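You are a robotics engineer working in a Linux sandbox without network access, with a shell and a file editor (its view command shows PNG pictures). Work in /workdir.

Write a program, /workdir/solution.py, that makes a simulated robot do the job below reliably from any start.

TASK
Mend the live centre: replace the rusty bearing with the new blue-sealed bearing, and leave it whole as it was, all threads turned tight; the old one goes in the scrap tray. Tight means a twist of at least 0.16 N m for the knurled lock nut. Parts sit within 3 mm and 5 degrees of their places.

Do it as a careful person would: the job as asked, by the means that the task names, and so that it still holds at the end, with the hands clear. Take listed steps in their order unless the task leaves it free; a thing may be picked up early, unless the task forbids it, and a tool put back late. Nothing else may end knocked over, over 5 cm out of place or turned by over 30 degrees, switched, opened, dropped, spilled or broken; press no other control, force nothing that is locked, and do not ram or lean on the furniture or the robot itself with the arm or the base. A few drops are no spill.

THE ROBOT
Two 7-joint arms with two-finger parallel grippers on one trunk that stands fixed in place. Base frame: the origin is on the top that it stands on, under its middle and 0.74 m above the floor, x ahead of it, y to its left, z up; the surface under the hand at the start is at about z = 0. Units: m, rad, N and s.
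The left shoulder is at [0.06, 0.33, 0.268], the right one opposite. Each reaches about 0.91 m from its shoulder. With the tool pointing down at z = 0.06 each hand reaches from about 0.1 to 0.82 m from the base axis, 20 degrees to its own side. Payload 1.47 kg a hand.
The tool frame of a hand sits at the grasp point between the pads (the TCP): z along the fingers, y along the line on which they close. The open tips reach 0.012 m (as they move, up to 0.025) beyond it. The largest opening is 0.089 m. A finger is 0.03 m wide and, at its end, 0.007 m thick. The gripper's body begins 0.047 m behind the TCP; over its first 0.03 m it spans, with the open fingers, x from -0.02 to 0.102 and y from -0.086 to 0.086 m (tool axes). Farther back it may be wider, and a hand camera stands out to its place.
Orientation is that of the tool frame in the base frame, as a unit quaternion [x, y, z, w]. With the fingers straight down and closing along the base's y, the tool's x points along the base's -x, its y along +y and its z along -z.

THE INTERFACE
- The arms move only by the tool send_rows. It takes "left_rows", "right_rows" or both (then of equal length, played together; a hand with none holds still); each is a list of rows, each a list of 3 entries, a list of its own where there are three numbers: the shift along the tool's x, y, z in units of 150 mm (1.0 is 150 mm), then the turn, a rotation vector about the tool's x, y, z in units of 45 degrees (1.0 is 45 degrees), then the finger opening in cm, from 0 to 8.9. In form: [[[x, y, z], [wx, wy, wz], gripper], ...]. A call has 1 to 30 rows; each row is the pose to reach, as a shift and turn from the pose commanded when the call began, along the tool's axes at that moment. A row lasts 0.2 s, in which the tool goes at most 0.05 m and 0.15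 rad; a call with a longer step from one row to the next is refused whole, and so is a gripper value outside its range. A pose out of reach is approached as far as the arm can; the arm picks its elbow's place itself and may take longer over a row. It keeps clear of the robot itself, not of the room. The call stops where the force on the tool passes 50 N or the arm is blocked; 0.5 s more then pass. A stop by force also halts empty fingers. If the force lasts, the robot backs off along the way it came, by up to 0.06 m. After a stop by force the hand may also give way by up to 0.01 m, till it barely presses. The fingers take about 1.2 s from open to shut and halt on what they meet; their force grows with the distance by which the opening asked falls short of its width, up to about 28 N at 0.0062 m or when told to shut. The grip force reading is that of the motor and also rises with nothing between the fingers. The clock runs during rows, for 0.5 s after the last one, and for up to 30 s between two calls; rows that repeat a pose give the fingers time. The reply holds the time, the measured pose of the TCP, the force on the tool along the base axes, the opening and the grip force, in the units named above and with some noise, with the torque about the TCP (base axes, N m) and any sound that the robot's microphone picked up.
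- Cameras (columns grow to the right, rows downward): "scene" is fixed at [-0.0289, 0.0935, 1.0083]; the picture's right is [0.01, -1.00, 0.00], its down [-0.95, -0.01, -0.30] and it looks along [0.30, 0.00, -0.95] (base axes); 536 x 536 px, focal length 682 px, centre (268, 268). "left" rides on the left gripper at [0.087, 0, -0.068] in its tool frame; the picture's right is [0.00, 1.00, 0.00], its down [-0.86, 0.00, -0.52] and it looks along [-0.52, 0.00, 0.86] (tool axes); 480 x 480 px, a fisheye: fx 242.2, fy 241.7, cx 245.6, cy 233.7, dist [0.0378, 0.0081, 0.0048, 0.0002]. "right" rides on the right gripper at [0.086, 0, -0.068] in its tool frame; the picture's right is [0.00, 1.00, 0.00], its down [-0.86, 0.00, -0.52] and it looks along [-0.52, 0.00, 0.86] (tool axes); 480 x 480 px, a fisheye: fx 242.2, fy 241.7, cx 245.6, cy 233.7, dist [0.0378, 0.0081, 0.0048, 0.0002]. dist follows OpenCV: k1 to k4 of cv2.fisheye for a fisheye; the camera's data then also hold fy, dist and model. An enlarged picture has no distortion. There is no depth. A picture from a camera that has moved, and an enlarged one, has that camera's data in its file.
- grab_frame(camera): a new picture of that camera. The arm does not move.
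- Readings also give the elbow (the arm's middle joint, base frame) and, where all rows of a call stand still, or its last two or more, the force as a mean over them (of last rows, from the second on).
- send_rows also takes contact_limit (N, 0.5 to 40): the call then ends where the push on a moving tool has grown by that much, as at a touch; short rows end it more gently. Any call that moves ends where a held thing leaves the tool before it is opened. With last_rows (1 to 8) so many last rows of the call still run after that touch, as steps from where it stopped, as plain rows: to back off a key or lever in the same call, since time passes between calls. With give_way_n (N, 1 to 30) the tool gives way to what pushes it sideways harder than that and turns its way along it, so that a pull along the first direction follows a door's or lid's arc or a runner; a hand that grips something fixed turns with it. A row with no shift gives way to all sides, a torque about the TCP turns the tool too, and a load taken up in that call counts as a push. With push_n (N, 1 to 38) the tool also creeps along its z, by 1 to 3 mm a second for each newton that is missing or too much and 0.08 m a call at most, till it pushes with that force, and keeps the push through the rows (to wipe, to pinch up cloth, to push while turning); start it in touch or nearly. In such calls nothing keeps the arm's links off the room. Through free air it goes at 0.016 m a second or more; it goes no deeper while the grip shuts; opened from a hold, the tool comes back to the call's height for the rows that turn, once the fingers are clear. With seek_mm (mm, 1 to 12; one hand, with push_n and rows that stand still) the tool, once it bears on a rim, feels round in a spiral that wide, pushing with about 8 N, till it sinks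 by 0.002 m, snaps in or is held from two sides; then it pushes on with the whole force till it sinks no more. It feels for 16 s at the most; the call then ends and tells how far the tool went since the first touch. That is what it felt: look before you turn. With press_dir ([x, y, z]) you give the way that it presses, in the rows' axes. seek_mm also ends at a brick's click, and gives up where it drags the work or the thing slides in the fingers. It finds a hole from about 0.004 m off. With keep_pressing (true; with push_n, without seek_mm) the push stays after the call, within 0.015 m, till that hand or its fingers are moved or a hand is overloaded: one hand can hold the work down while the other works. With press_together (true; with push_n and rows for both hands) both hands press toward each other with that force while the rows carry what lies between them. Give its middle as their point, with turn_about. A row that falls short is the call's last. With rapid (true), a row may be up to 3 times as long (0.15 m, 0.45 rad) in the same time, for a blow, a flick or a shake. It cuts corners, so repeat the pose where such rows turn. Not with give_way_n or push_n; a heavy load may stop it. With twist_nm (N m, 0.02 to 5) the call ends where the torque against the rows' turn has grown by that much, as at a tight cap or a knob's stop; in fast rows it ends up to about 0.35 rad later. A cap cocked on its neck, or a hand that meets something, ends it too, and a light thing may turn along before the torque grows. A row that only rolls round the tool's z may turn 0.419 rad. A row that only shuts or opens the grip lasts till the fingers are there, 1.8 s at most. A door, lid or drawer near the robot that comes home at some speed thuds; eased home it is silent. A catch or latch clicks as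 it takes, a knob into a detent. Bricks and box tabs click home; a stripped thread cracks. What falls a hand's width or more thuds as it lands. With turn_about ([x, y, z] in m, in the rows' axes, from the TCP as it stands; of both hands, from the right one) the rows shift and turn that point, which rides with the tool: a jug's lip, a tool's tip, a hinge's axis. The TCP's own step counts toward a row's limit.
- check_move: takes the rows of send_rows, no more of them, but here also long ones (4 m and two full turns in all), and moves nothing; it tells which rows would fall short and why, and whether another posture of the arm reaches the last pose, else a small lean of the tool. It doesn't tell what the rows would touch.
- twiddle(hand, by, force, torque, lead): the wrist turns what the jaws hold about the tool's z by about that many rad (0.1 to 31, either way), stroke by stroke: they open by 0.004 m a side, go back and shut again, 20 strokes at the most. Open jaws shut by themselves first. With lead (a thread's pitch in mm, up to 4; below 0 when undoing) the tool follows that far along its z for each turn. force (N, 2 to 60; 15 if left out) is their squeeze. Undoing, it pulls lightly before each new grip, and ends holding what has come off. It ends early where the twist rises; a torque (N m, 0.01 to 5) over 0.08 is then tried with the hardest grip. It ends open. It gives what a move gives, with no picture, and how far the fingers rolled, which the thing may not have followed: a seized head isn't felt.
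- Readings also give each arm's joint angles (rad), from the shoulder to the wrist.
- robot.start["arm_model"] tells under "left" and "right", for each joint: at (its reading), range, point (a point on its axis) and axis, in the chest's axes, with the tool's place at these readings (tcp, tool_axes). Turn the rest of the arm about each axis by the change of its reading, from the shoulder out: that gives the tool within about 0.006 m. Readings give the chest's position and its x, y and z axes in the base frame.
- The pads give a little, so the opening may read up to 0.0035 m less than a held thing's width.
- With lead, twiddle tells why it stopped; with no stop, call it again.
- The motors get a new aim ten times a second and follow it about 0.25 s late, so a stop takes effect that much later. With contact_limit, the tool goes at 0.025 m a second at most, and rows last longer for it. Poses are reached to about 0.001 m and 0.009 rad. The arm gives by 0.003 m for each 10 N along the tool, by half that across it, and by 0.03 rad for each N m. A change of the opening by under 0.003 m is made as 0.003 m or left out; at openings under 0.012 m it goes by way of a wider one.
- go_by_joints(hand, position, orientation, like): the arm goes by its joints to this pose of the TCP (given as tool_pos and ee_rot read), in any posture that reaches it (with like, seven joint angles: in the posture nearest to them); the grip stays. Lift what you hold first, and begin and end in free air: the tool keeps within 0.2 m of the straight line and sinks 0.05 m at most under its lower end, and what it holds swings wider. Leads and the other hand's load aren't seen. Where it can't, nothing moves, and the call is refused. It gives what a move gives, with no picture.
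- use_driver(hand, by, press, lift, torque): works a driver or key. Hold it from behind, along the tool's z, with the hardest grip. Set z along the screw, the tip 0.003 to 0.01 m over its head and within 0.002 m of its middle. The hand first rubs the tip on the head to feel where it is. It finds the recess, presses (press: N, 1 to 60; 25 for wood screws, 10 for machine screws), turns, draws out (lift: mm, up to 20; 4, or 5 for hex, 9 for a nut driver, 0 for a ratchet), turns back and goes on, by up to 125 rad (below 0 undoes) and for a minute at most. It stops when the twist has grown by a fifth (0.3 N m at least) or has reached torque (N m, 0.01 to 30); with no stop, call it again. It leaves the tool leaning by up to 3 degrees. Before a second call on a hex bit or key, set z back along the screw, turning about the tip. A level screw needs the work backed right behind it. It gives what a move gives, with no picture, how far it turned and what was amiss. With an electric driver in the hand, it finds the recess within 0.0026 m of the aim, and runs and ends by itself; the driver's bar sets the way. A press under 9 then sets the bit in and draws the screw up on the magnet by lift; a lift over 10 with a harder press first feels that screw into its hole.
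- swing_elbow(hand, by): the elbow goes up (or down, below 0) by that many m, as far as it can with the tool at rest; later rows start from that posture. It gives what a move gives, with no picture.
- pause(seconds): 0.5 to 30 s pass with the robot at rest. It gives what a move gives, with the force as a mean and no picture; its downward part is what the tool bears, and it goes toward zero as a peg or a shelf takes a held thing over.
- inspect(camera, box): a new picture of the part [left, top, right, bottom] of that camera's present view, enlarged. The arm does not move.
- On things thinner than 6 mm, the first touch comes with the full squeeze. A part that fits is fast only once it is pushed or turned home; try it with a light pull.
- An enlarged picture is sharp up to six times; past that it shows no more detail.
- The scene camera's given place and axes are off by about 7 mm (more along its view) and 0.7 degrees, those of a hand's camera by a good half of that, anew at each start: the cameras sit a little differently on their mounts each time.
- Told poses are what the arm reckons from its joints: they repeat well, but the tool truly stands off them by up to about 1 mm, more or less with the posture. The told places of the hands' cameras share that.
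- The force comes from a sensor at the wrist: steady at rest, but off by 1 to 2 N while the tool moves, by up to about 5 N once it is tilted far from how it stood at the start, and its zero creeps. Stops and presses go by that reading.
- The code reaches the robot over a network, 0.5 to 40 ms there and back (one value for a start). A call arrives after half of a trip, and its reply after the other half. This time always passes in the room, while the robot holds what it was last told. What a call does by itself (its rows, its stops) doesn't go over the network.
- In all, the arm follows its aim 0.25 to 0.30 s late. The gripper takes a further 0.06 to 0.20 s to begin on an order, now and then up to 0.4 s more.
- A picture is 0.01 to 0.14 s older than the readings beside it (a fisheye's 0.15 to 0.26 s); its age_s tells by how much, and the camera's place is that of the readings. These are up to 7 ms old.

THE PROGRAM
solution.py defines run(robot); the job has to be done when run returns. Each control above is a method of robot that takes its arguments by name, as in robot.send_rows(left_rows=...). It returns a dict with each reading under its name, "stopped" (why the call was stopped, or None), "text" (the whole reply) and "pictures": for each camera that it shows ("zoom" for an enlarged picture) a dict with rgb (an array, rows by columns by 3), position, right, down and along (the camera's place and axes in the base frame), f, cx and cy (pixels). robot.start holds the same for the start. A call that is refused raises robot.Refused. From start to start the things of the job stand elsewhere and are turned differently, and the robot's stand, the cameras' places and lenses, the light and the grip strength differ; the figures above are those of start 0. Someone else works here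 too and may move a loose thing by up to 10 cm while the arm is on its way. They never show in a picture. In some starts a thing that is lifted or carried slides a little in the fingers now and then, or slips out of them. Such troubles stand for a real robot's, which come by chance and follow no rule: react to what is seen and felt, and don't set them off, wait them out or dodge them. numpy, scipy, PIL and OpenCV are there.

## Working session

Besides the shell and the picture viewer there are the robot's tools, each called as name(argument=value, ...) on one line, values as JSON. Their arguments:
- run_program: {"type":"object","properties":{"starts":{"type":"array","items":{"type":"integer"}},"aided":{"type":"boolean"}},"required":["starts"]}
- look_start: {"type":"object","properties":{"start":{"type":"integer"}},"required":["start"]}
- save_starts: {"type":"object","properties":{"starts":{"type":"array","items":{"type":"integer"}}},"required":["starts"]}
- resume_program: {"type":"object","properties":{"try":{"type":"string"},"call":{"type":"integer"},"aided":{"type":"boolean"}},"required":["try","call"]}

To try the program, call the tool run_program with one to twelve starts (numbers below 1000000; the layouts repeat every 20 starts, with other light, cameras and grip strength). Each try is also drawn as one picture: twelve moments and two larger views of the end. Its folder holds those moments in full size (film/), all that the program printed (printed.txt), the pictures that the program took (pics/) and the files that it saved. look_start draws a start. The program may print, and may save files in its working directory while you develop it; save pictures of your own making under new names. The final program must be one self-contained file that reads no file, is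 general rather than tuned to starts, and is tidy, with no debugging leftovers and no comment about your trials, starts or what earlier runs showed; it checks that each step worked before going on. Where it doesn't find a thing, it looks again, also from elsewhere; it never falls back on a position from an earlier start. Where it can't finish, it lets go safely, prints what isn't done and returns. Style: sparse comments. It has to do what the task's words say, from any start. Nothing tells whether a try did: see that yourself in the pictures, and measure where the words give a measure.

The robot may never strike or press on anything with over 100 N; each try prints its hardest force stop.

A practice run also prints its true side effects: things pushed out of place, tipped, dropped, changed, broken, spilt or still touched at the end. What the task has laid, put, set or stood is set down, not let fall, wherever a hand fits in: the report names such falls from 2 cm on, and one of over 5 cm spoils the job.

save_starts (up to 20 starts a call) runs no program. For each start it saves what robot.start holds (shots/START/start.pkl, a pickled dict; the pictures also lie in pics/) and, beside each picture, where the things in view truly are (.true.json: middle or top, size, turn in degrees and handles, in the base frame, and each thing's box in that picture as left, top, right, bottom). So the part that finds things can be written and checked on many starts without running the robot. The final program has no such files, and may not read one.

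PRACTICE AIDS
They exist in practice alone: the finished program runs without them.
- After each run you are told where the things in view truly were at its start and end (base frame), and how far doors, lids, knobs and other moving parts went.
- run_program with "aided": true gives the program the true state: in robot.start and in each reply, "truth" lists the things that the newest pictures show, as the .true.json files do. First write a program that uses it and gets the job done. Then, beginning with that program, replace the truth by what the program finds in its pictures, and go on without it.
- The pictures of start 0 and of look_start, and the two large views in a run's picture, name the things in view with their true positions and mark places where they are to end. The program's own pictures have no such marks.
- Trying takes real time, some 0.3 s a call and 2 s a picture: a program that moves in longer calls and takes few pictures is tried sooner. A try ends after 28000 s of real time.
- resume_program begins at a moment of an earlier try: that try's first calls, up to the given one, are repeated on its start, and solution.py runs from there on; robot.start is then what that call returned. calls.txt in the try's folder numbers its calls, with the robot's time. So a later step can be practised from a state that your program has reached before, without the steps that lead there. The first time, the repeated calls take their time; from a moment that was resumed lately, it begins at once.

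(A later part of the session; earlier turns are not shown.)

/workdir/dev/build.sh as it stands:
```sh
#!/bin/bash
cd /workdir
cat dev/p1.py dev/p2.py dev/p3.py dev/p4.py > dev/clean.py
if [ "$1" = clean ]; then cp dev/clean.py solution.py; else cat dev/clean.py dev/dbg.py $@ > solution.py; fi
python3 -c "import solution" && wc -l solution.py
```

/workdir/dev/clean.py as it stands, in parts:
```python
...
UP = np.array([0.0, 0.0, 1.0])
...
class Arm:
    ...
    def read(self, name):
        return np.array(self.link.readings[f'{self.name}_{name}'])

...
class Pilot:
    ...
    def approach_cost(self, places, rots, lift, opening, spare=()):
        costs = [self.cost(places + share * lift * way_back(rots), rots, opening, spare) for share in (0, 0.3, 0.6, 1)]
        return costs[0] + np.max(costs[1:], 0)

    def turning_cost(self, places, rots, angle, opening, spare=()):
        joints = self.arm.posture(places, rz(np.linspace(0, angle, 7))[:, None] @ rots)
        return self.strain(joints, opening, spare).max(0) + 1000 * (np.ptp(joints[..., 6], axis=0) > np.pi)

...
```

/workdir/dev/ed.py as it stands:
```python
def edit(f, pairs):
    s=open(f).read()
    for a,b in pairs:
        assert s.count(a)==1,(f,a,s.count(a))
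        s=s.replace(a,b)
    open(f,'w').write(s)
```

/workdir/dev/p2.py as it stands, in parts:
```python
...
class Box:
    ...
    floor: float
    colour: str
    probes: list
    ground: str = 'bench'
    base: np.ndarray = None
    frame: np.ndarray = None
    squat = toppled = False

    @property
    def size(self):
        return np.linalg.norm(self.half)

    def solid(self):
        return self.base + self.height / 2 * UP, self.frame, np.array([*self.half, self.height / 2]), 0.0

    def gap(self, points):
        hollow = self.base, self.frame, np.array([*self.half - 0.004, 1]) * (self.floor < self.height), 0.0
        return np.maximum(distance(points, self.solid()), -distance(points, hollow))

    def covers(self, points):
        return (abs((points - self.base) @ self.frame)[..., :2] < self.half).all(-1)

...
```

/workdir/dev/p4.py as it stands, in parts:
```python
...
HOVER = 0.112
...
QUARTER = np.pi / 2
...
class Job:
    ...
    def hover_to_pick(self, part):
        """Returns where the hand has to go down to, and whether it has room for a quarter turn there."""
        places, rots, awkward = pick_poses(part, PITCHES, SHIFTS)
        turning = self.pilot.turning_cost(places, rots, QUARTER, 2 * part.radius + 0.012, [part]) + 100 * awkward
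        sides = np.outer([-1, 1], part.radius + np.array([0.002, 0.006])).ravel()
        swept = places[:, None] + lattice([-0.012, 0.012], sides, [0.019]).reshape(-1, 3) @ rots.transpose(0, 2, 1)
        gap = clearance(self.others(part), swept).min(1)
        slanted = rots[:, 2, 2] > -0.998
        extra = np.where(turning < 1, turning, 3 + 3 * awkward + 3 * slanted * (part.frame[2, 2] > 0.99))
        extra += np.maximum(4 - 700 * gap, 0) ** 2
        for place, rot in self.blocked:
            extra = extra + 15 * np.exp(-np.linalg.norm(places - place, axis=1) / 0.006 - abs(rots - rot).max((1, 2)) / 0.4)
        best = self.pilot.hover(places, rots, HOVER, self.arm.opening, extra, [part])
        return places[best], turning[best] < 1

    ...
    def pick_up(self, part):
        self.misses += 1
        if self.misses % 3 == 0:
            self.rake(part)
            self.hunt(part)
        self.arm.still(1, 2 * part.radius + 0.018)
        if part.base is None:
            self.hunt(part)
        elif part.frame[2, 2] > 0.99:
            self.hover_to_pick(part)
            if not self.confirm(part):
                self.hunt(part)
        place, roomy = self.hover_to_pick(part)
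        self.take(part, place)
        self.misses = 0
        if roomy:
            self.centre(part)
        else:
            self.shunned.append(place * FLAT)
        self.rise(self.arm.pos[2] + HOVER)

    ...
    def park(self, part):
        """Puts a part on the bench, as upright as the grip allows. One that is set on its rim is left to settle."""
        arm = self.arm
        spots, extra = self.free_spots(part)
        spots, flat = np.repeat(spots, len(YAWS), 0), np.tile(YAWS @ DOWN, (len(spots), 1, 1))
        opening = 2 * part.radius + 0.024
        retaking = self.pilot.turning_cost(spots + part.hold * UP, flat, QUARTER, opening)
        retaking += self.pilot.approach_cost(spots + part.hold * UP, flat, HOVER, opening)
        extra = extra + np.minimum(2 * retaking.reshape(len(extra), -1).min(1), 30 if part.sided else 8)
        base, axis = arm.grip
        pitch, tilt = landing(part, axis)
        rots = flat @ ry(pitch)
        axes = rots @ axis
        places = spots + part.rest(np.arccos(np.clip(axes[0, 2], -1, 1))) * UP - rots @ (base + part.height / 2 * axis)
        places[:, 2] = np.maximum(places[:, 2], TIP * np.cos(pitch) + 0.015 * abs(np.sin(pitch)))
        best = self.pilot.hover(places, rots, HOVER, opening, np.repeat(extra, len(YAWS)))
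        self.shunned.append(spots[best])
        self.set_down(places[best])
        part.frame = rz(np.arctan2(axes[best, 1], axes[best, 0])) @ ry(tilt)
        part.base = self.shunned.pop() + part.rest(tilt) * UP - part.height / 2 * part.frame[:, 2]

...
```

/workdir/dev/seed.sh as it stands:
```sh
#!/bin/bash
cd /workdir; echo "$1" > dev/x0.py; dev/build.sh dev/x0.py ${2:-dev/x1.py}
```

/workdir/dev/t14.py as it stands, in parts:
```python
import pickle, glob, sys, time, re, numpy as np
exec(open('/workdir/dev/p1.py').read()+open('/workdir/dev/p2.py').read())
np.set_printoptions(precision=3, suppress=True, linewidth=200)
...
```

```bash
cd /workdir && python3 - <<'EOF'
exec(open('dev/ed.py').read())
edit('dev/p4.py',[('''        retaking = self.pilot.turning_cost(spots + part.hold * UP, flat, QUARTER, opening)
        retaking += self.pilot.approach_cost(spots + part.hold * UP, flat, HOVER, opening)
        extra = extra + np.minimum(2 * retaking.reshape(len(extra), -1).min(1), 30 if part.sided else 8)
''','''        turning = self.pilot.turning_cost(spots + part.hold * UP, flat, QUARTER, opening)
        retaking = self.pilot.approach_cost(spots + part.hold * UP, flat, HOVER, opening)
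        retaking = np.minimum(retaking, 15) + np.minimum(turning, 15 if part.sided else 4)
        extra = extra + 2 * retaking.reshape(len(extra), -1).min(1)
'''),
("3 + 3 * awkward + 3 * slanted * (part.frame[2, 2] > 0.99))","3 + 3 * awkward + 5 * slanted * part.upright)"),
("        elif part.frame[2, 2] > 0.99:\n","        elif part.upright:\n"),
("            if part.frame[2, 2] > 0.99:\n","            if part.upright:\n")])
edit('dev/p2.py',[('''    @property
    def shoulder(self):''','''    @property
    def upright(self):
        return self.tilt < 0.14

    @property
    def shoulder(self):''')])
EOF
dev/seed.sh "PDROP={'cone':0.4,'nut':0.3,'blue':0.3,'red':0.3,'spacer':0.3,'rusty':0.3}; CRAMP=0" dev/x5.py
```

```text
1548 solution.py
```

run_program(starts=[224,274,201,205,207,208,212,218], aided=true)

```text
start 224: the program ran to its end; ended at 1122 s after 724 calls; force stops 0; side effects: none; picture: runs/043_start224/film.png
truly, at the start (base frame, m): blue-sealed bearing middle [0.187, 0.207, 0.006], turned 82.0 degrees; cone head middle [0.26, 0.16, 0.076], turned -90.0 degrees; centre scrap top [0.26, -0.14, 0.004], turned -90.0 degrees; leaflet middle [0.547, 0.143, 0.133], turned -83.0 degrees; scrap tray middle [0.26, -0.14, 0.014], turned -90.0 degrees
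truly, at the end (base frame, m): blue-sealed bearing middle [0.26, 0.16, 0.042], turned 58.0 degrees; cone head middle [0.26, 0.159, 0.076], turned -146.0 degrees; rusty bearing middle [0.261, -0.14, 0.01], turned -92.0 degrees; centre scrap top [0.26, -0.14, 0.004], turned -90.0 degrees; leaflet middle [0.547, 0.143, 0.133], turned -83.0 degrees; scrap tray middle [0.26, -0.14, 0.014], turned -90.0 degrees
The test lets the cone head fall at 1 of 7 [0.197 0.133 0.162]
Trying again: the cone head has slipped out.
The hunt ends: cone head at [0.115 0.204 0.026] tilt 90 true ([0.117, 0.201, 0.026], 90)
Trying again: the hand cannot get there.
The hunt ends: cone head at [0.115 0.203 0.026] tilt 90 true ([0.117, 0.201, 0.026], 90)
The test lets the lock nut fall at 3 of 6 [0.274 0.052 0.14 ]
Trying again: the lock nut has slipped out.
The hunt ends: lock nut at [0.276 0.084 0.006] tilt 0 true ([0.276, 0.083, 0.007], 0)
The test lets the lock nut fall at 3 of 3 [0.243 0.025 0.14 ]
Trying again: the lock nut has slipped out.
The hunt ends: lock nut at [0.206 0.049 0.015] tilt 90 true ([0.207, 0.05, 0.015], 90)
The test lets the red bearing fall at 7 of 7 [0.26  0.16  0.138]
Trying again: the red bearing has slipped out.
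The lock nut has taken 0.35 N m.
The test lets the cone head fall at 5 of 6 [0.145 0.009 0.162]
Trying again: the cone head has slipped out.
The hunt ends: cone head at [0.187 0.051 0.026] tilt 90 true ([0.189, 0.052, 0.026], 90)
The live centre is mended.

start 274: the program ran to its end; ended at 964 s after 579 calls; force stops 0; side effects: centre spacer was dropped, not set down; centre bearing was dropped, not set down; centre head was dropped, not set down; picture: runs/043_start274/film.png
truly, at the start (base frame, m): blue-sealed bearing middle [0.044, 0.141, 0.006], turned 24.0 degrees; cone head middle [0.141, -0.057, 0.076], turned -45.0 degrees; centre scrap top [0.354, -0.269, 0.004], turned -45.0 degrees; leaflet middle [0.355, 0.022, 0.133], turned -35.0 degrees; red valve middle [0.523, -0.424, 0.038], turned -45.0 degrees; blue valve middle [0.481, -0.382, 0.038], turned -45.0 degrees; yellow valve middle [0.566, -0.466, 0.038], turned -45.0 degrees; valve block middle [0.523, -0.424, 0.008], turned -45.0 degrees; scrap tray middle [0.354, -0.269, 0.014], turned -45.0 degrees
truly, at the end (base frame, m): blue-sealed bearing middle [0.141, -0.057, 0.042], turned -103.0 degrees; cone head middle [0.141, -0.057, 0.076], turned -157.0 degrees; rusty bearing middle [0.353, -0.269, 0.01], turned 135.0 degrees; centre scrap top [0.354, -0.269, 0.004], turned -45.0 degrees; leaflet middle [0.355, 0.022, 0.133], turned -35.0 degrees; scrap tray middle [0.354, -0.269, 0.014], turned -45.0 degrees
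Trying again: the rusty bearing has slipped out.
The test lets the blue bearing fall at 1 of 9 [0.076 0.067 0.25 ]
Trying again: the blue bearing has slipped out.
The hunt ends: blue bearing at [0.102 0.084 0.006] tilt 0 true ([0.103, 0.085, 0.006], 180)
The test lets the spacer fall at 3 of 4 [ 0.136 -0.054  0.25 ]
Trying again: the spacer has slipped out.
The hunt ends: spacer at [-0.068 -0.252  0.009] tilt 0 true ([-0.068, -0.252, 0.009], 180)
The lock nut has taken 0.34 N m.
The test lets the cone head fall at 2 of 18 [ 0.269 -0.366  0.25 ]
Trying again: the cone head has slipped out.
The hunt ends: cone head at [ 0.325 -0.388  0.044] tilt 0 true ([0.325, -0.388, 0.044], 0)
The live centre is mended.

start 201: the program ran to its end; ended at 625 s after 380 calls; force stops 0; side effects: none; picture: runs/043_start201/film.png
truly, at the start (base frame, m): blue-sealed bearing middle [0.122, 0.196, 0.006], turned -32.0 degrees; cone head middle [0.26, 0.16, 0.076], turned -90.0 degrees; centre scrap top [0.26, -0.14, 0.004], turned -90.0 degrees; leaflet middle [0.501, 0.111, 0.133], turned -85.0 degrees; scrap tray middle [0.26, -0.14, 0.014], turned -90.0 degrees
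truly, at the end (base frame, m): blue-sealed bearing middle [0.26, 0.16, 0.042], turned -34.0 degrees; cone head middle [0.26, 0.16, 0.076], turned 90.0 degrees; rusty bearing middle [0.261, -0.14, 0.01], turned -90.0 degrees; centre scrap top [0.26, -0.14, 0.004], turned -90.0 degrees; leaflet middle [0.501, 0.111, 0.133], turned -85.0 degrees; scrap tray middle [0.26, -0.14, 0.014], turned -90.0 degrees
The test lets the blue bearing fall at 3 of 11 [0.178 0.082 0.141]
Trying again: the blue bearing has slipped out.
The hunt ends: blue bearing at [0.171 0.099 0.006] tilt 0 true ([0.17, 0.097, 0.006], 180)
The lock nut has taken 0.41 N m.
The live centre is mended.

start 205: the program ran to its end; ended at 822 s after 522 calls; force stops 0; side effects: none; picture: runs/043_start205/film.png
truly, at the start (base frame, m): blue-sealed bearing middle [0.102, 0.205, 0.006], turned 125.0 degrees; cone head middle [0.21, 0.01, 0.076], turned -90.0 degrees; centre scrap top [0.21, -0.29, 0.004], turned -90.0 degrees; leaflet middle [0.508, 0.06, 0.133], turned -85.0 degrees; scrap tray middle [0.21, -0.29, 0.014], turned -90.0 degrees; blue valve middle [0.22, -0.46, 0.038], turned -90.0 degrees
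truly, at the end (base frame, m): blue-sealed bearing middle [0.21, 0.01, 0.042], turned 124.0 degrees; cone head middle [0.21, 0.01, 0.076], turned -106.0 degrees; rusty bearing middle [0.212, -0.287, 0.01], turned 50.0 degrees; centre scrap top [0.211, -0.29, 0.004], turned -90.0 degrees; leaflet middle [0.508, 0.06, 0.133], turned -85.0 degrees; scrap tray middle [0.211, -0.29, 0.014], turned -90.0 degrees
The test lets the cone head fall at 3 of 8 [0.225 0.127 0.162]
Trying again: the cone head has slipped out.
The hunt ends: cone head at [0.239 0.237 0.026] tilt 90 true ([0.24, 0.239, 0.026], 90)
The test lets the rusty bearing fall at 12 of 12 [ 0.251 -0.277  0.146]
Trying again: the rusty bearing has slipped out.
The hunt ends: rusty bearing at [ 0.187 -0.306  0.01 ] tilt 0 true ([0.187, -0.306, 0.01], 0)
The test lets the rusty bearing fall at 5 of 6 [ 0.398 -0.28   0.145]
Trying again: the rusty bearing has slipped out.
The hunt ends: rusty bearing at [ 0.458 -0.265  0.006] tilt 0 true ([0.459, -0.264, 0.006], 180)
The lock nut has taken 0.42 N m.
The live centre is mended.

start 207: the program ran to its end; ended at 832 s after 514 calls; force stops 0; side effects: none; picture: runs/043_start207/film.png
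truly, at the start (base frame, m): blue-sealed bearing middle [0.038, 0.796, 0.006], turned -71.0 degrees; cone head middle [0.21, 0.51, 0.076], turned -90.0 degrees; centre scrap top [0.21, 0.21, 0.004], turned -90.0 degrees; leaflet middle [0.489, -0.18, 0.133], turned -90.0 degrees; red valve middle [0.22, -0.02, 0.038], turned -90.0 degrees; blue valve middle [0.22, 0.04, 0.038], turned -90.0 degrees; yellow valve middle [0.22, -0.08, 0.038], turned -90.0 degrees; valve block middle [0.22, -0.02, 0.008], turned -90.0 degrees
truly, at the end (base frame, m): blue-sealed bearing middle [0.21, 0.51, 0.042], turned -71.0 degrees; brass spacer middle [0.21, 0.51, 0.057], turned 158.0 degrees; red-sealed bearing middle [0.21, 0.51, 0.072], turned -175.0 degrees; cone head middle [0.21, 0.511, 0.076], turned -135.0 degrees; knurled lock nut middle [0.21, 0.51, 0.084], turned 56.0 degrees; rusty bearing middle [0.211, 0.21, 0.01], turned 112.0 degrees; centre scrap top [0.21, 0.21, 0.004], turned -90.0 degrees; leaflet middle [0.443, 0.559, 0.133], turned -98.0 degrees; scrap tray middle [0.21, 0.21, 0.014], turned -90.0 degrees; leaflet middle [0.489, -0.18, 0.133], turned -90.0 degrees
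The test lets the lock nut fall at 6 of 7 [0.272 0.658 0.14 ]
Trying again: the lock nut has slipped out.
The hunt ends: lock nut at [0.265 0.647 0.006] tilt 0 true ([0.263, 0.647, 0.007], 0)
The lock nut has taken 0.33 N m.
The test lets the cone head fall at 4 of 8 [0.193 0.555 0.162]
Trying again: the cone head has slipped out.
The hunt ends: cone head at [0.182 0.62  0.026] tilt 90 true ([0.18, 0.621, 0.026], 90)
The test lets the cone head fall at 0 of 4 [0.203 0.651 0.153]
Trying again: the cone head has slipped out.
The hunt ends: cone head at [0.183 0.6   0.044] tilt 0 true ([0.181, 0.599, 0.044], 0)
The live centre is mended.

start 208: the program ran to its end; ended at 827 s after 523 calls; force stops 0; side effects: none; picture: runs/043_start208/film.png
truly, at the start (base frame, m): blue-sealed bearing middle [0.163, 0.048, 0.006], turned -150.0 degrees; cone head middle [0.21, -0.09, 0.076], turned -90.0 degrees; centre scrap top [0.21, -0.39, 0.004], turned -90.0 degrees; leaflet middle [0.475, -0.079, 0.133], turned -106.0 degrees; blue valve middle [0.22, -0.56, 0.038], turned -90.0 degrees; red valve middle [0.22, -0.62, 0.038], turned -90.0 degrees; scrap tray middle [0.21, -0.39, 0.014], turned -90.0 degrees; valve block middle [0.22, -0.62, 0.008], turned -90.0 degrees; yellow valve middle [0.22, -0.68, 0.038], turned -90.0 degrees; leaflet middle [0.489, -0.78, 0.133], turned -90.0 degrees
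truly, at the end (base frame, m): blue-sealed bearing middle [0.21, -0.09, 0.042], turned -148.0 degrees; cone head middle [0.21, -0.09, 0.076], turned -114.0 degrees; rusty bearing middle [0.213, -0.391, 0.01], turned -63.0 degrees; centre scrap top [0.21, -0.39, 0.004], turned -90.0 degrees; leaflet middle [0.475, -0.079, 0.133], turned -106.0 degrees; scrap tray middle [0.21, -0.39, 0.014], turned -90.0 degrees
The test lets the cone head fall at 7 of 8 [0.283 0.085 0.162]
Trying again: the cone head has slipped out.
The hunt ends: cone head at [0.281 0.083 0.044] tilt 0 true ([0.282, 0.083, 0.044], 0)
Trying again: the rusty bearing has slipped out.
The hunt ends: rusty bearing at [ 0.291 -0.18   0.006] tilt 0 true ([0.291, -0.18, 0.006], 180)
The test lets the spacer fall at 1 of 13 [0.241 0.145 0.141]
Trying again: the spacer has slipped out.
The hunt ends: spacer at [0.246 0.17  0.015] tilt 90 true ([0.247, 0.17, 0.015], 90)
The lock nut has taken 0.38 N m.
The live centre is mended.

start 212: the program ran to its end; ended at 1187 s after 757 calls; force stops 0; side effects: none; picture: runs/043_start212/film.png
truly, at the start (base frame, m): blue-sealed bearing middle [0.186, 0.07, 0.006], turned 159.0 degrees; cone head middle [0.21, -0.09, 0.076], turned -90.0 degrees; centre scrap top [0.21, -0.39, 0.004], turned -90.0 degrees; leaflet middle [0.474, -0.064, 0.133], turned -106.0 degrees; blue valve middle [0.22, -0.56, 0.038], turned -90.0 degrees; scrap tray middle [0.21, -0.39, 0.014], turned -90.0 degrees; red valve middle [0.22, -0.62, 0.038], turned -90.0 degrees
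truly, at the end (base frame, m): blue-sealed bearing middle [0.21, -0.09, 0.042], turned 136.0 degrees; cone head middle [0.21, -0.089, 0.076], turned -147.0 degrees; rusty bearing middle [0.212, -0.391, 0.01], turned 0.0 degrees; centre scrap top [0.21, -0.39, 0.004], turned -90.0 degrees; leaflet middle [0.474, -0.064, 0.133], turned -106.0 degrees; scrap tray middle [0.21, -0.39, 0.014], turned -90.0 degrees
The test lets the lock nut fall at 0 of 6 [ 0.227 -0.05   0.14 ]
Trying again: the lock nut has slipped out.
The hunt ends: lock nut at [ 0.228 -0.052  0.02 ] tilt 0 true ([0.226, -0.053, 0.021], 180)
The test lets the red bearing fall at 7 of 11 [0.183 0.113 0.138]
Trying again: the red bearing has slipped out.
The hunt ends: red bearing at [0.193 0.138 0.006] tilt 0 true ([0.21, -0.09, 0.072], 0)
The test lets the red bearing fall at 4 of 10 [0.197 0.009 0.138]
Trying again: the red bearing has slipped out.
The hunt ends: red bearing at [0.194 0.028 0.006] tilt 0 true ([0.21, -0.09, 0.072], 0)
The test lets the lock nut fall at 1 of 6 [ 0.235 -0.029  0.14 ]
Trying again: the lock nut has slipped out.
The hunt ends: lock nut at [ 0.245 -0.004  0.006] tilt 0 true ([0.245, -0.004, 0.007], 180)
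Trying again: the lock nut slides over the thread, so it may be upside down.
The lock nut has taken 0.36 N m.
The test lets the cone head fall at 1 of 10 [0.277 0.072 0.162]
Trying again: the cone head has slipped out.
The hunt ends: cone head at [0.247 0.023 0.026] tilt 90 true ([0.247, 0.022, 0.026], 90)
The test lets the cone head fall at 0 of 4 [0.249 0.111 0.152]
Trying again: the cone head has slipped out.
The hunt ends: cone head at [0.116 0.048 0.026] tilt 90 true ([0.117, 0.046, 0.026], 90)
The live centre is mended.

start 218: the program ran to its end; ended at 2082 s after 1500 calls; force stops 1, the hardest at 50 N; side effects: centre head on the floor; picture: runs/043_start218/film.png
truly, at the start (base frame, m): blue-sealed bearing middle [0.23, 0.402, 0.006], turned 118.0 degrees; cone head middle [0.26, 0.16, 0.076], turned -90.0 degrees; centre scrap top [0.26, -0.14, 0.004], turned -90.0 degrees; leaflet middle [0.516, 0.045, 0.133], turned -89.0 degrees; scrap tray middle [0.26, -0.14, 0.014], turned -90.0 degrees
truly, at the end (base frame, m): blue-sealed bearing middle [0.26, 0.16, 0.042], turned -38.0 degrees; brass spacer middle [0.26, 0.16, 0.057], turned -66.0 degrees; red-sealed bearing middle [0.26, 0.16, 0.072], turned -79.0 degrees; knurled lock nut middle [0.26, 0.16, 0.084], turned -8.0 degrees; rusty bearing middle [0.261, -0.152, 0.01], turned -45.0 degrees; centre scrap top [0.261, -0.152, 0.004], turned -90.0 degrees; scrap tray middle [0.261, -0.152, 0.014], turned -90.0 degrees; leaflet middle [0.539, -0.53, 0.133], turned -90.0 degrees
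Trying again: the lock nut has slipped out.
The hunt ends: lock nut at [0.266 0.071 0.006] tilt 0 true ([0.267, 0.071, 0.007], 0)
The test lets the red bearing fall at 7 of 7 [0.199 0.012 0.138]
Trying again: the red bearing has slipped out.
The hunt ends: red bearing at [0.16  0.02  0.006] tilt 0 true ([0.161, 0.019, 0.006], 0)
The test lets the spacer fall at 6 of 7 [0.239 0.001 0.141]
Trying again: the spacer has slipped out.
The hunt ends: spacer at [0.235 0.036 0.009] tilt 0 true ([0.236, 0.035, 0.009], 0)
Trying again: the spacer has slipped out.
The hunt ends: spacer at [ 0.232 -0.03   0.009] tilt 0 true ([0.233, -0.03, 0.009], 0)
The test lets the rusty bearing fall at 0 of 12 [0.26  0.111 0.138]
Trying again: the rusty bearing has slipped out.
The test lets the blue bearing fall at 4 of 6 [0.352 0.545 0.141]
Trying again: the blue bearing has slipped out.
The hunt ends: blue bearing at [0.346 0.51  0.021] tilt 90 true ([0.346, 0.51, 0.021], 90)
Trying again: the spacer has slipped out.
The hunt ends: spacer at [0.405 0.046 0.015] tilt 90 true ([0.406, 0.046, 0.015], 90)
The lock nut has taken 0.37 N m.
The test lets the cone head fall at 1 of 10 [0.327 0.322 0.162]
Trying again: the cone head has slipped out.
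Giving up: too many attempts. Not done: fit the cone head.
```

```bash
cd /workdir; ls dev; cat dev/build.sh; wc -l dev/p?.py; tail -60 runs/043_start218/log.txt | cut -c1-220
```

```text
build.sh
clean.py
col.py
dbg.py
ed.py
kin0.py
kin1.py
lay.py
lib0.py
load.py
mk.py
mont.py
o.png
o1.png
p1.py
p1_v1.py
p1_v2.py
p1_v3.py
p1_v4.py
p1_v5.py
p1_v6.py
p2.py
p2_v1.py
p2_v2.py
p2_v3.py
p2_v4.py
p2_v5.py
p2_v6.py
p3.py
p3_old.py
p3_v1.py
p3_v2.py
p3_v3.py
p3_v4.py
p3_v5.py
p3_v6.py
p4.py
p4_old.py
p4_v1.py
p4_v2.py
p4_v3.py
p4_v4.py
p4_v5.py
p4_v6.py
room8.png
scratch_005.py
seed.sh
t1.py
t10.py
t11.py
t12.py
t13.py
t14.py
t15.py
t16.py
t17.py
t18.py
t19.py
t2.py
t20.py
t21.py
t22.py
t23.py
t24.py
t25.py
t26.py
t27.py
t28.py
t29.py
t3.py
t4.py
t5.py
t6.py
t7.py
t8.py
t9.py
trunk.py
trunk2.py
wall.py
x0.py
x1.py
x2.py
x3.py
x4.py
x5.py
x6.py
x7.py
#!/bin/bash
cd /workdir
cat dev/p1.py dev/p2.py dev/p3.py dev/p4.py > dev/clean.py
if [ "$1" = clean ]; then cp dev/clean.py solution.py; else cat dev/clean.py dev/dbg.py $@ > solution.py; fi
python3 -c "import solution" && wc -l solution.py
  162 dev/p1.py
  260 dev/p2.py
  335 dev/p3.py
  619 dev/p4.py
 1376 total
      #1421 1982.3 go_b p=[0.4094, 0.2266, 0.22] yaw=-180 tilt=0.4 F=[0.4, -1.0, 0.6] Tz=0.010 w=0.0245  
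   search cone head 6 views 0.05153882032022075 3.2s [('0.22', ([0.4571, 0.2216, 0.026 ]), ([-0., -1.,  0.])), ('0.20', ([0.4211, 0.2181, 0.026 ]), ([1., 0., 0.]))]
   examine cone head False [0.4531 0.2266 0.026 ]  
      #1424 1987.3 go_b p=[0.4097, 0.2272, 0.4197] yaw=180 tilt=0.2 F=[0.5, -0.8, 0.4] Tz=0.010 w=0.0245  
      #1425 1990.8 go_b p=[0.1164, 0.2058, 0.4196] yaw=-91 tilt=0.3 F=[0.4, -0.9, 0.4] Tz=0.010 w=0.0245  
      #1426 1991.9 go_b p=[0.1166, 0.2053, 0.3291] yaw=-91 tilt=0.3 F=[0.5, -0.8, 0.6] Tz=0.010 w=0.0245  
      #1429 1993.5 go_b p=[0.1165, 0.206, 0.4204] yaw=-91 tilt=0.2 F=[0.3, -0.8, 0.5] Tz=0.010 w=0.0245  
      #1430 1995.3 go_b p=[0.2251, 0.2653, 0.42] yaw=-31 tilt=0.2 F=[0.4, -0.9, 0.5] Tz=0.000 w=0.0245  
      #1431 1996.5 go_b p=[0.2252, 0.2651, 0.3298] yaw=-31 tilt=0.1 F=[0.1, -0.7, 0.9] Tz=0.010 w=0.0245  
      #1434 1998.1 go_b p=[0.2253, 0.2649, 0.4205] yaw=-31 tilt=0.3 F=[0.2, -0.9, 0.6] Tz=0.020 w=0.0245  
      #1435 1999.6 go_b p=[0.2275, 0.3882, 0.4202] yaw=29 tilt=0.0 F=[0.4, -1.1, 0.2] Tz=0.020 w=0.0245  
      #1436 2000.8 go_b p=[0.2283, 0.3882, 0.3294] yaw=29 tilt=0.1 F=[0.5, -0.9, 0.7] Tz=0.010 w=0.0245  
      #1439 2002.4 go_b p=[0.2274, 0.3878, 0.4201] yaw=29 tilt=0.3 F=[0.1, -1.1, 0.6] Tz=0.010 w=0.0245  
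      #1440 2004.0 go_b p=[0.1223, 0.4518, 0.4202] yaw=89 tilt=0.2 F=[0.3, -0.9, 0.4] Tz=0.010 w=0.0245  
      #1441 2005.2 go_b p=[0.1228, 0.4523, 0.3297] yaw=89 tilt=0.3 F=[0.2, -0.7, 0.3] Tz=0.010 w=0.0245  
   search cone head 4 views 0.05153882032022075 1.6s []
   examine cone head False [0.1191 0.3286 0.026 ]  
      #1444 2008.4 go_b p=[0.1225, 0.4523, 0.4199] yaw=89 tilt=0.2 F=[0.2, -1.0, 0.2] Tz=0.010 w=0.0245  
      #1445 2012.8 go_b p=[-0.0196, 0.23, 0.4198] yaw=-91 tilt=0.3 F=[0.4, -0.9, 0.1] Tz=0.010 w=0.0245  
      #1446 2014.0 go_b p=[-0.0197, 0.2293, 0.3297] yaw=-91 tilt=0.3 F=[0.2, -0.9, 0.5] Tz=0.020 w=0.0245  
      #1449 2015.6 go_b p=[-0.0198, 0.23, 0.4203] yaw=-91 tilt=0.3 F=[0.2, -1.0, 0.4] Tz=0.010 w=0.0245  
      #1450 2017.2 go_b p=[-0.125, 0.2938, 0.4198] yaw=-152 tilt=0.2 F=[0.4, -1.0, 0.7] Tz=0.020 w=0.0245  
      #1451 2018.3 go_b p=[-0.1244, 0.2941, 0.3296] yaw=-151 tilt=0.1 F=[0.3, -0.8, 0.3] Tz=0.010 w=0.0245  
      #1454 2019.9 go_b p=[-0.1251, 0.2941, 0.4198] yaw=-151 tilt=0.2 F=[0.3, -0.6, 0.1] Tz=0.010 w=0.0245  
      #1455 2026.9 go_b p=[-0.1221, 0.4174, 0.4198] yaw=149 tilt=0.3 F=[0.1, -1.0, 0.5] Tz=0.010 w=0.0245  
      #1456 2028.0 go_b p=[-0.1221, 0.4177, 0.33] yaw=149 tilt=0.0 F=[0.1, -0.8, 0.3] Tz=0.000 w=0.0245  
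      #1459 2029.6 go_b p=[-0.1217, 0.4171, 0.42] yaw=149 tilt=0.2 F=[0.4, -0.9, 0.3] Tz=0.010 w=0.0245  
      #1460 2030.9 go_b p=[-0.0132, 0.4761, 0.4201] yaw=89 tilt=0.2 F=[0.0, -1.1, 0.2] Tz=0.010 w=0.0245  
      #1461 2032.1 go_b p=[-0.0138, 0.4768, 0.3299] yaw=89 tilt=0.0 F=[0.4, -0.7, 0.3] Tz=0.020 w=0.0245  
   search cone head 4 views 0.05153882032022075 1.6s [('0.21', ([0.0021, 0.3371, 0.026 ]), ([ 0.38, -0.92,  0.  ]))]
   examine cone head False [-0.0169  0.3526  0.026 ]  
      #1464 2035.3 go_b p=[-0.0136, 0.4761, 0.4201] yaw=89 tilt=0.1 F=[0.4, -0.8, 0.4] Tz=0.000 w=0.0245  
      #1465 2040.0 go_b p=[0.0405, -0.042, 0.42] yaw=-60 tilt=0.1 F=[0.4, -0.9, 0.4] Tz=0.010 w=0.0245  
      #1466 2041.4 go_b p=[0.0413, -0.0424, 0.2201] yaw=-60 tilt=0.1 F=[0.1, -0.8, 0.1] Tz=0.000 w=0.0245  
      #1469 2043.3 go_b p=[0.041, -0.0416, 0.4197] yaw=-60 tilt=0.1 F=[-0.2, -0.9, 0.2] Tz=0.010 w=0.0245  
      #1470 2045.2 go_b p=[0.0633, -0.0047, 0.4199] yaw=0 tilt=0.1 F=[0.1, -1.1, 0.1] Tz=0.020 w=0.0245  
      #1471 2046.6 go_b p=[0.0629, -0.0042, 0.2198] yaw=-0 tilt=0.0 F=[0.2, -0.8, -0.2] Tz=0.010 w=0.0245  
      #1474 2048.6 go_b p=[0.063, -0.0046, 0.4201] yaw=-0 tilt=0.3 F=[0.2, -0.7, 0.4] Tz=0.010 w=0.0245  
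      #1475 2050.6 go_b p=[0.0416, 0.0333, 0.4198] yaw=60 tilt=0.3 F=[0.0, -1.1, 0.4] Tz=0.000 w=0.0245  
      #1476 2052.0 go_b p=[0.0411, 0.0332, 0.2194] yaw=60 tilt=0.4 F=[0.0, -0.7, 0.5] Tz=0.000 w=0.0245  
   search cone head 3 views 0.05153882032022075 1.4s []
      #1479 2055.4 go_b p=[0.0411, 0.0328, 0.4203] yaw=60 tilt=0.3 F=[0.3, -0.7, 0.2] Tz=0.010 w=0.0245  
      #1480 2057.9 go_b p=[0.1269, 0.0534, 0.4199] yaw=28 tilt=0.0 F=[0.3, -0.6, 0.4] Tz=0.000 w=0.0245  
      #1481 2059.0 go_b p=[0.1271, 0.0542, 0.3302] yaw=28 tilt=0.0 F=[0.5, -0.6, 0.3] Tz=0.000 w=0.0245  
      #1484 2060.6 go_b p=[0.127, 0.0539, 0.4201] yaw=28 tilt=0.1 F=[0.1, -0.8, 0.5] Tz=0.010 w=0.0245  
      #1485 2062.4 go_b p=[0.1242, -0.0696, 0.4205] yaw=-31 tilt=0.2 F=[0.3, -0.8, 0.3] Tz=0.010 w=0.0245  
      #1486 2063.6 go_b p=[0.1241, -0.0699, 0.3303] yaw=-31 tilt=0.0 F=[0.1, -1.0, 0.2] Tz=0.020 w=0.0245  
      #1489 2065.2 go_b p=[0.1249, -0.0699, 0.4203] yaw=-31 tilt=0.2 F=[0.1, -0.5, 0.2] Tz=0.010 w=0.0245  
      #1490 2070.2 go_b p=[0.0217, 0.1187, 0.4206] yaw=89 tilt=0.2 F=[0.3, -0.8, 0.1] Tz=0.010 w=0.0245  
      #1491 2071.3 go_b p=[0.0213, 0.1184, 0.3302] yaw=89 tilt=0.3 F=[0.3, -0.8, 0.3] Tz=0.010 w=0.0245  
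   search cone head 6 views 0.05153882032022075 3.0s []
   examine cone head False [ 0.0191 -0.0049  0.026 ]  
      #1494 2075.9 go_b p=[0.0218, 0.1186, 0.4202] yaw=89 tilt=0.2 F=[-0.1, -0.8, 0.0] Tz=0.010 w=0.0245  
      #1495 2078.0 go_b p=[0.0171, -0.0089, 0.4203] yaw=120 tilt=0.3 F=[-0.1, -0.9, 0.5] Tz=0.010 w=0.0245  
      REFUSED go_by_joints it found no way there; nothing moved
      #1496 2079.0 send2 p=[0.0169, -0.0157, 0.3879] yaw=120 tilt=0.3 F=[0.2, -1.1, 0.4] Tz=0.010 w=0.0245  
      #1497 2080.0 send2 p=[0.0164, -0.0211, 0.3542] yaw=120 tilt=0.1 F=[0.3, -1.0, 0.6] Tz=0.000 w=0.0245  
      #1498 2081.0 send2 p=[0.0167, -0.0223, 0.3206] yaw=120 tilt=0.1 F=[0.4, -0.7, 0.5] Tz=0.000 w=0.0245  
      #1499 2082.0 send2 p=[0.0166, -0.021, 0.2867] yaw=120 tilt=0.3 F=[0.1, -1.1, 0.2] Tz=0.010 w=0.0245  
Giving up: too many attempts. Not done: fit the cone head.
```

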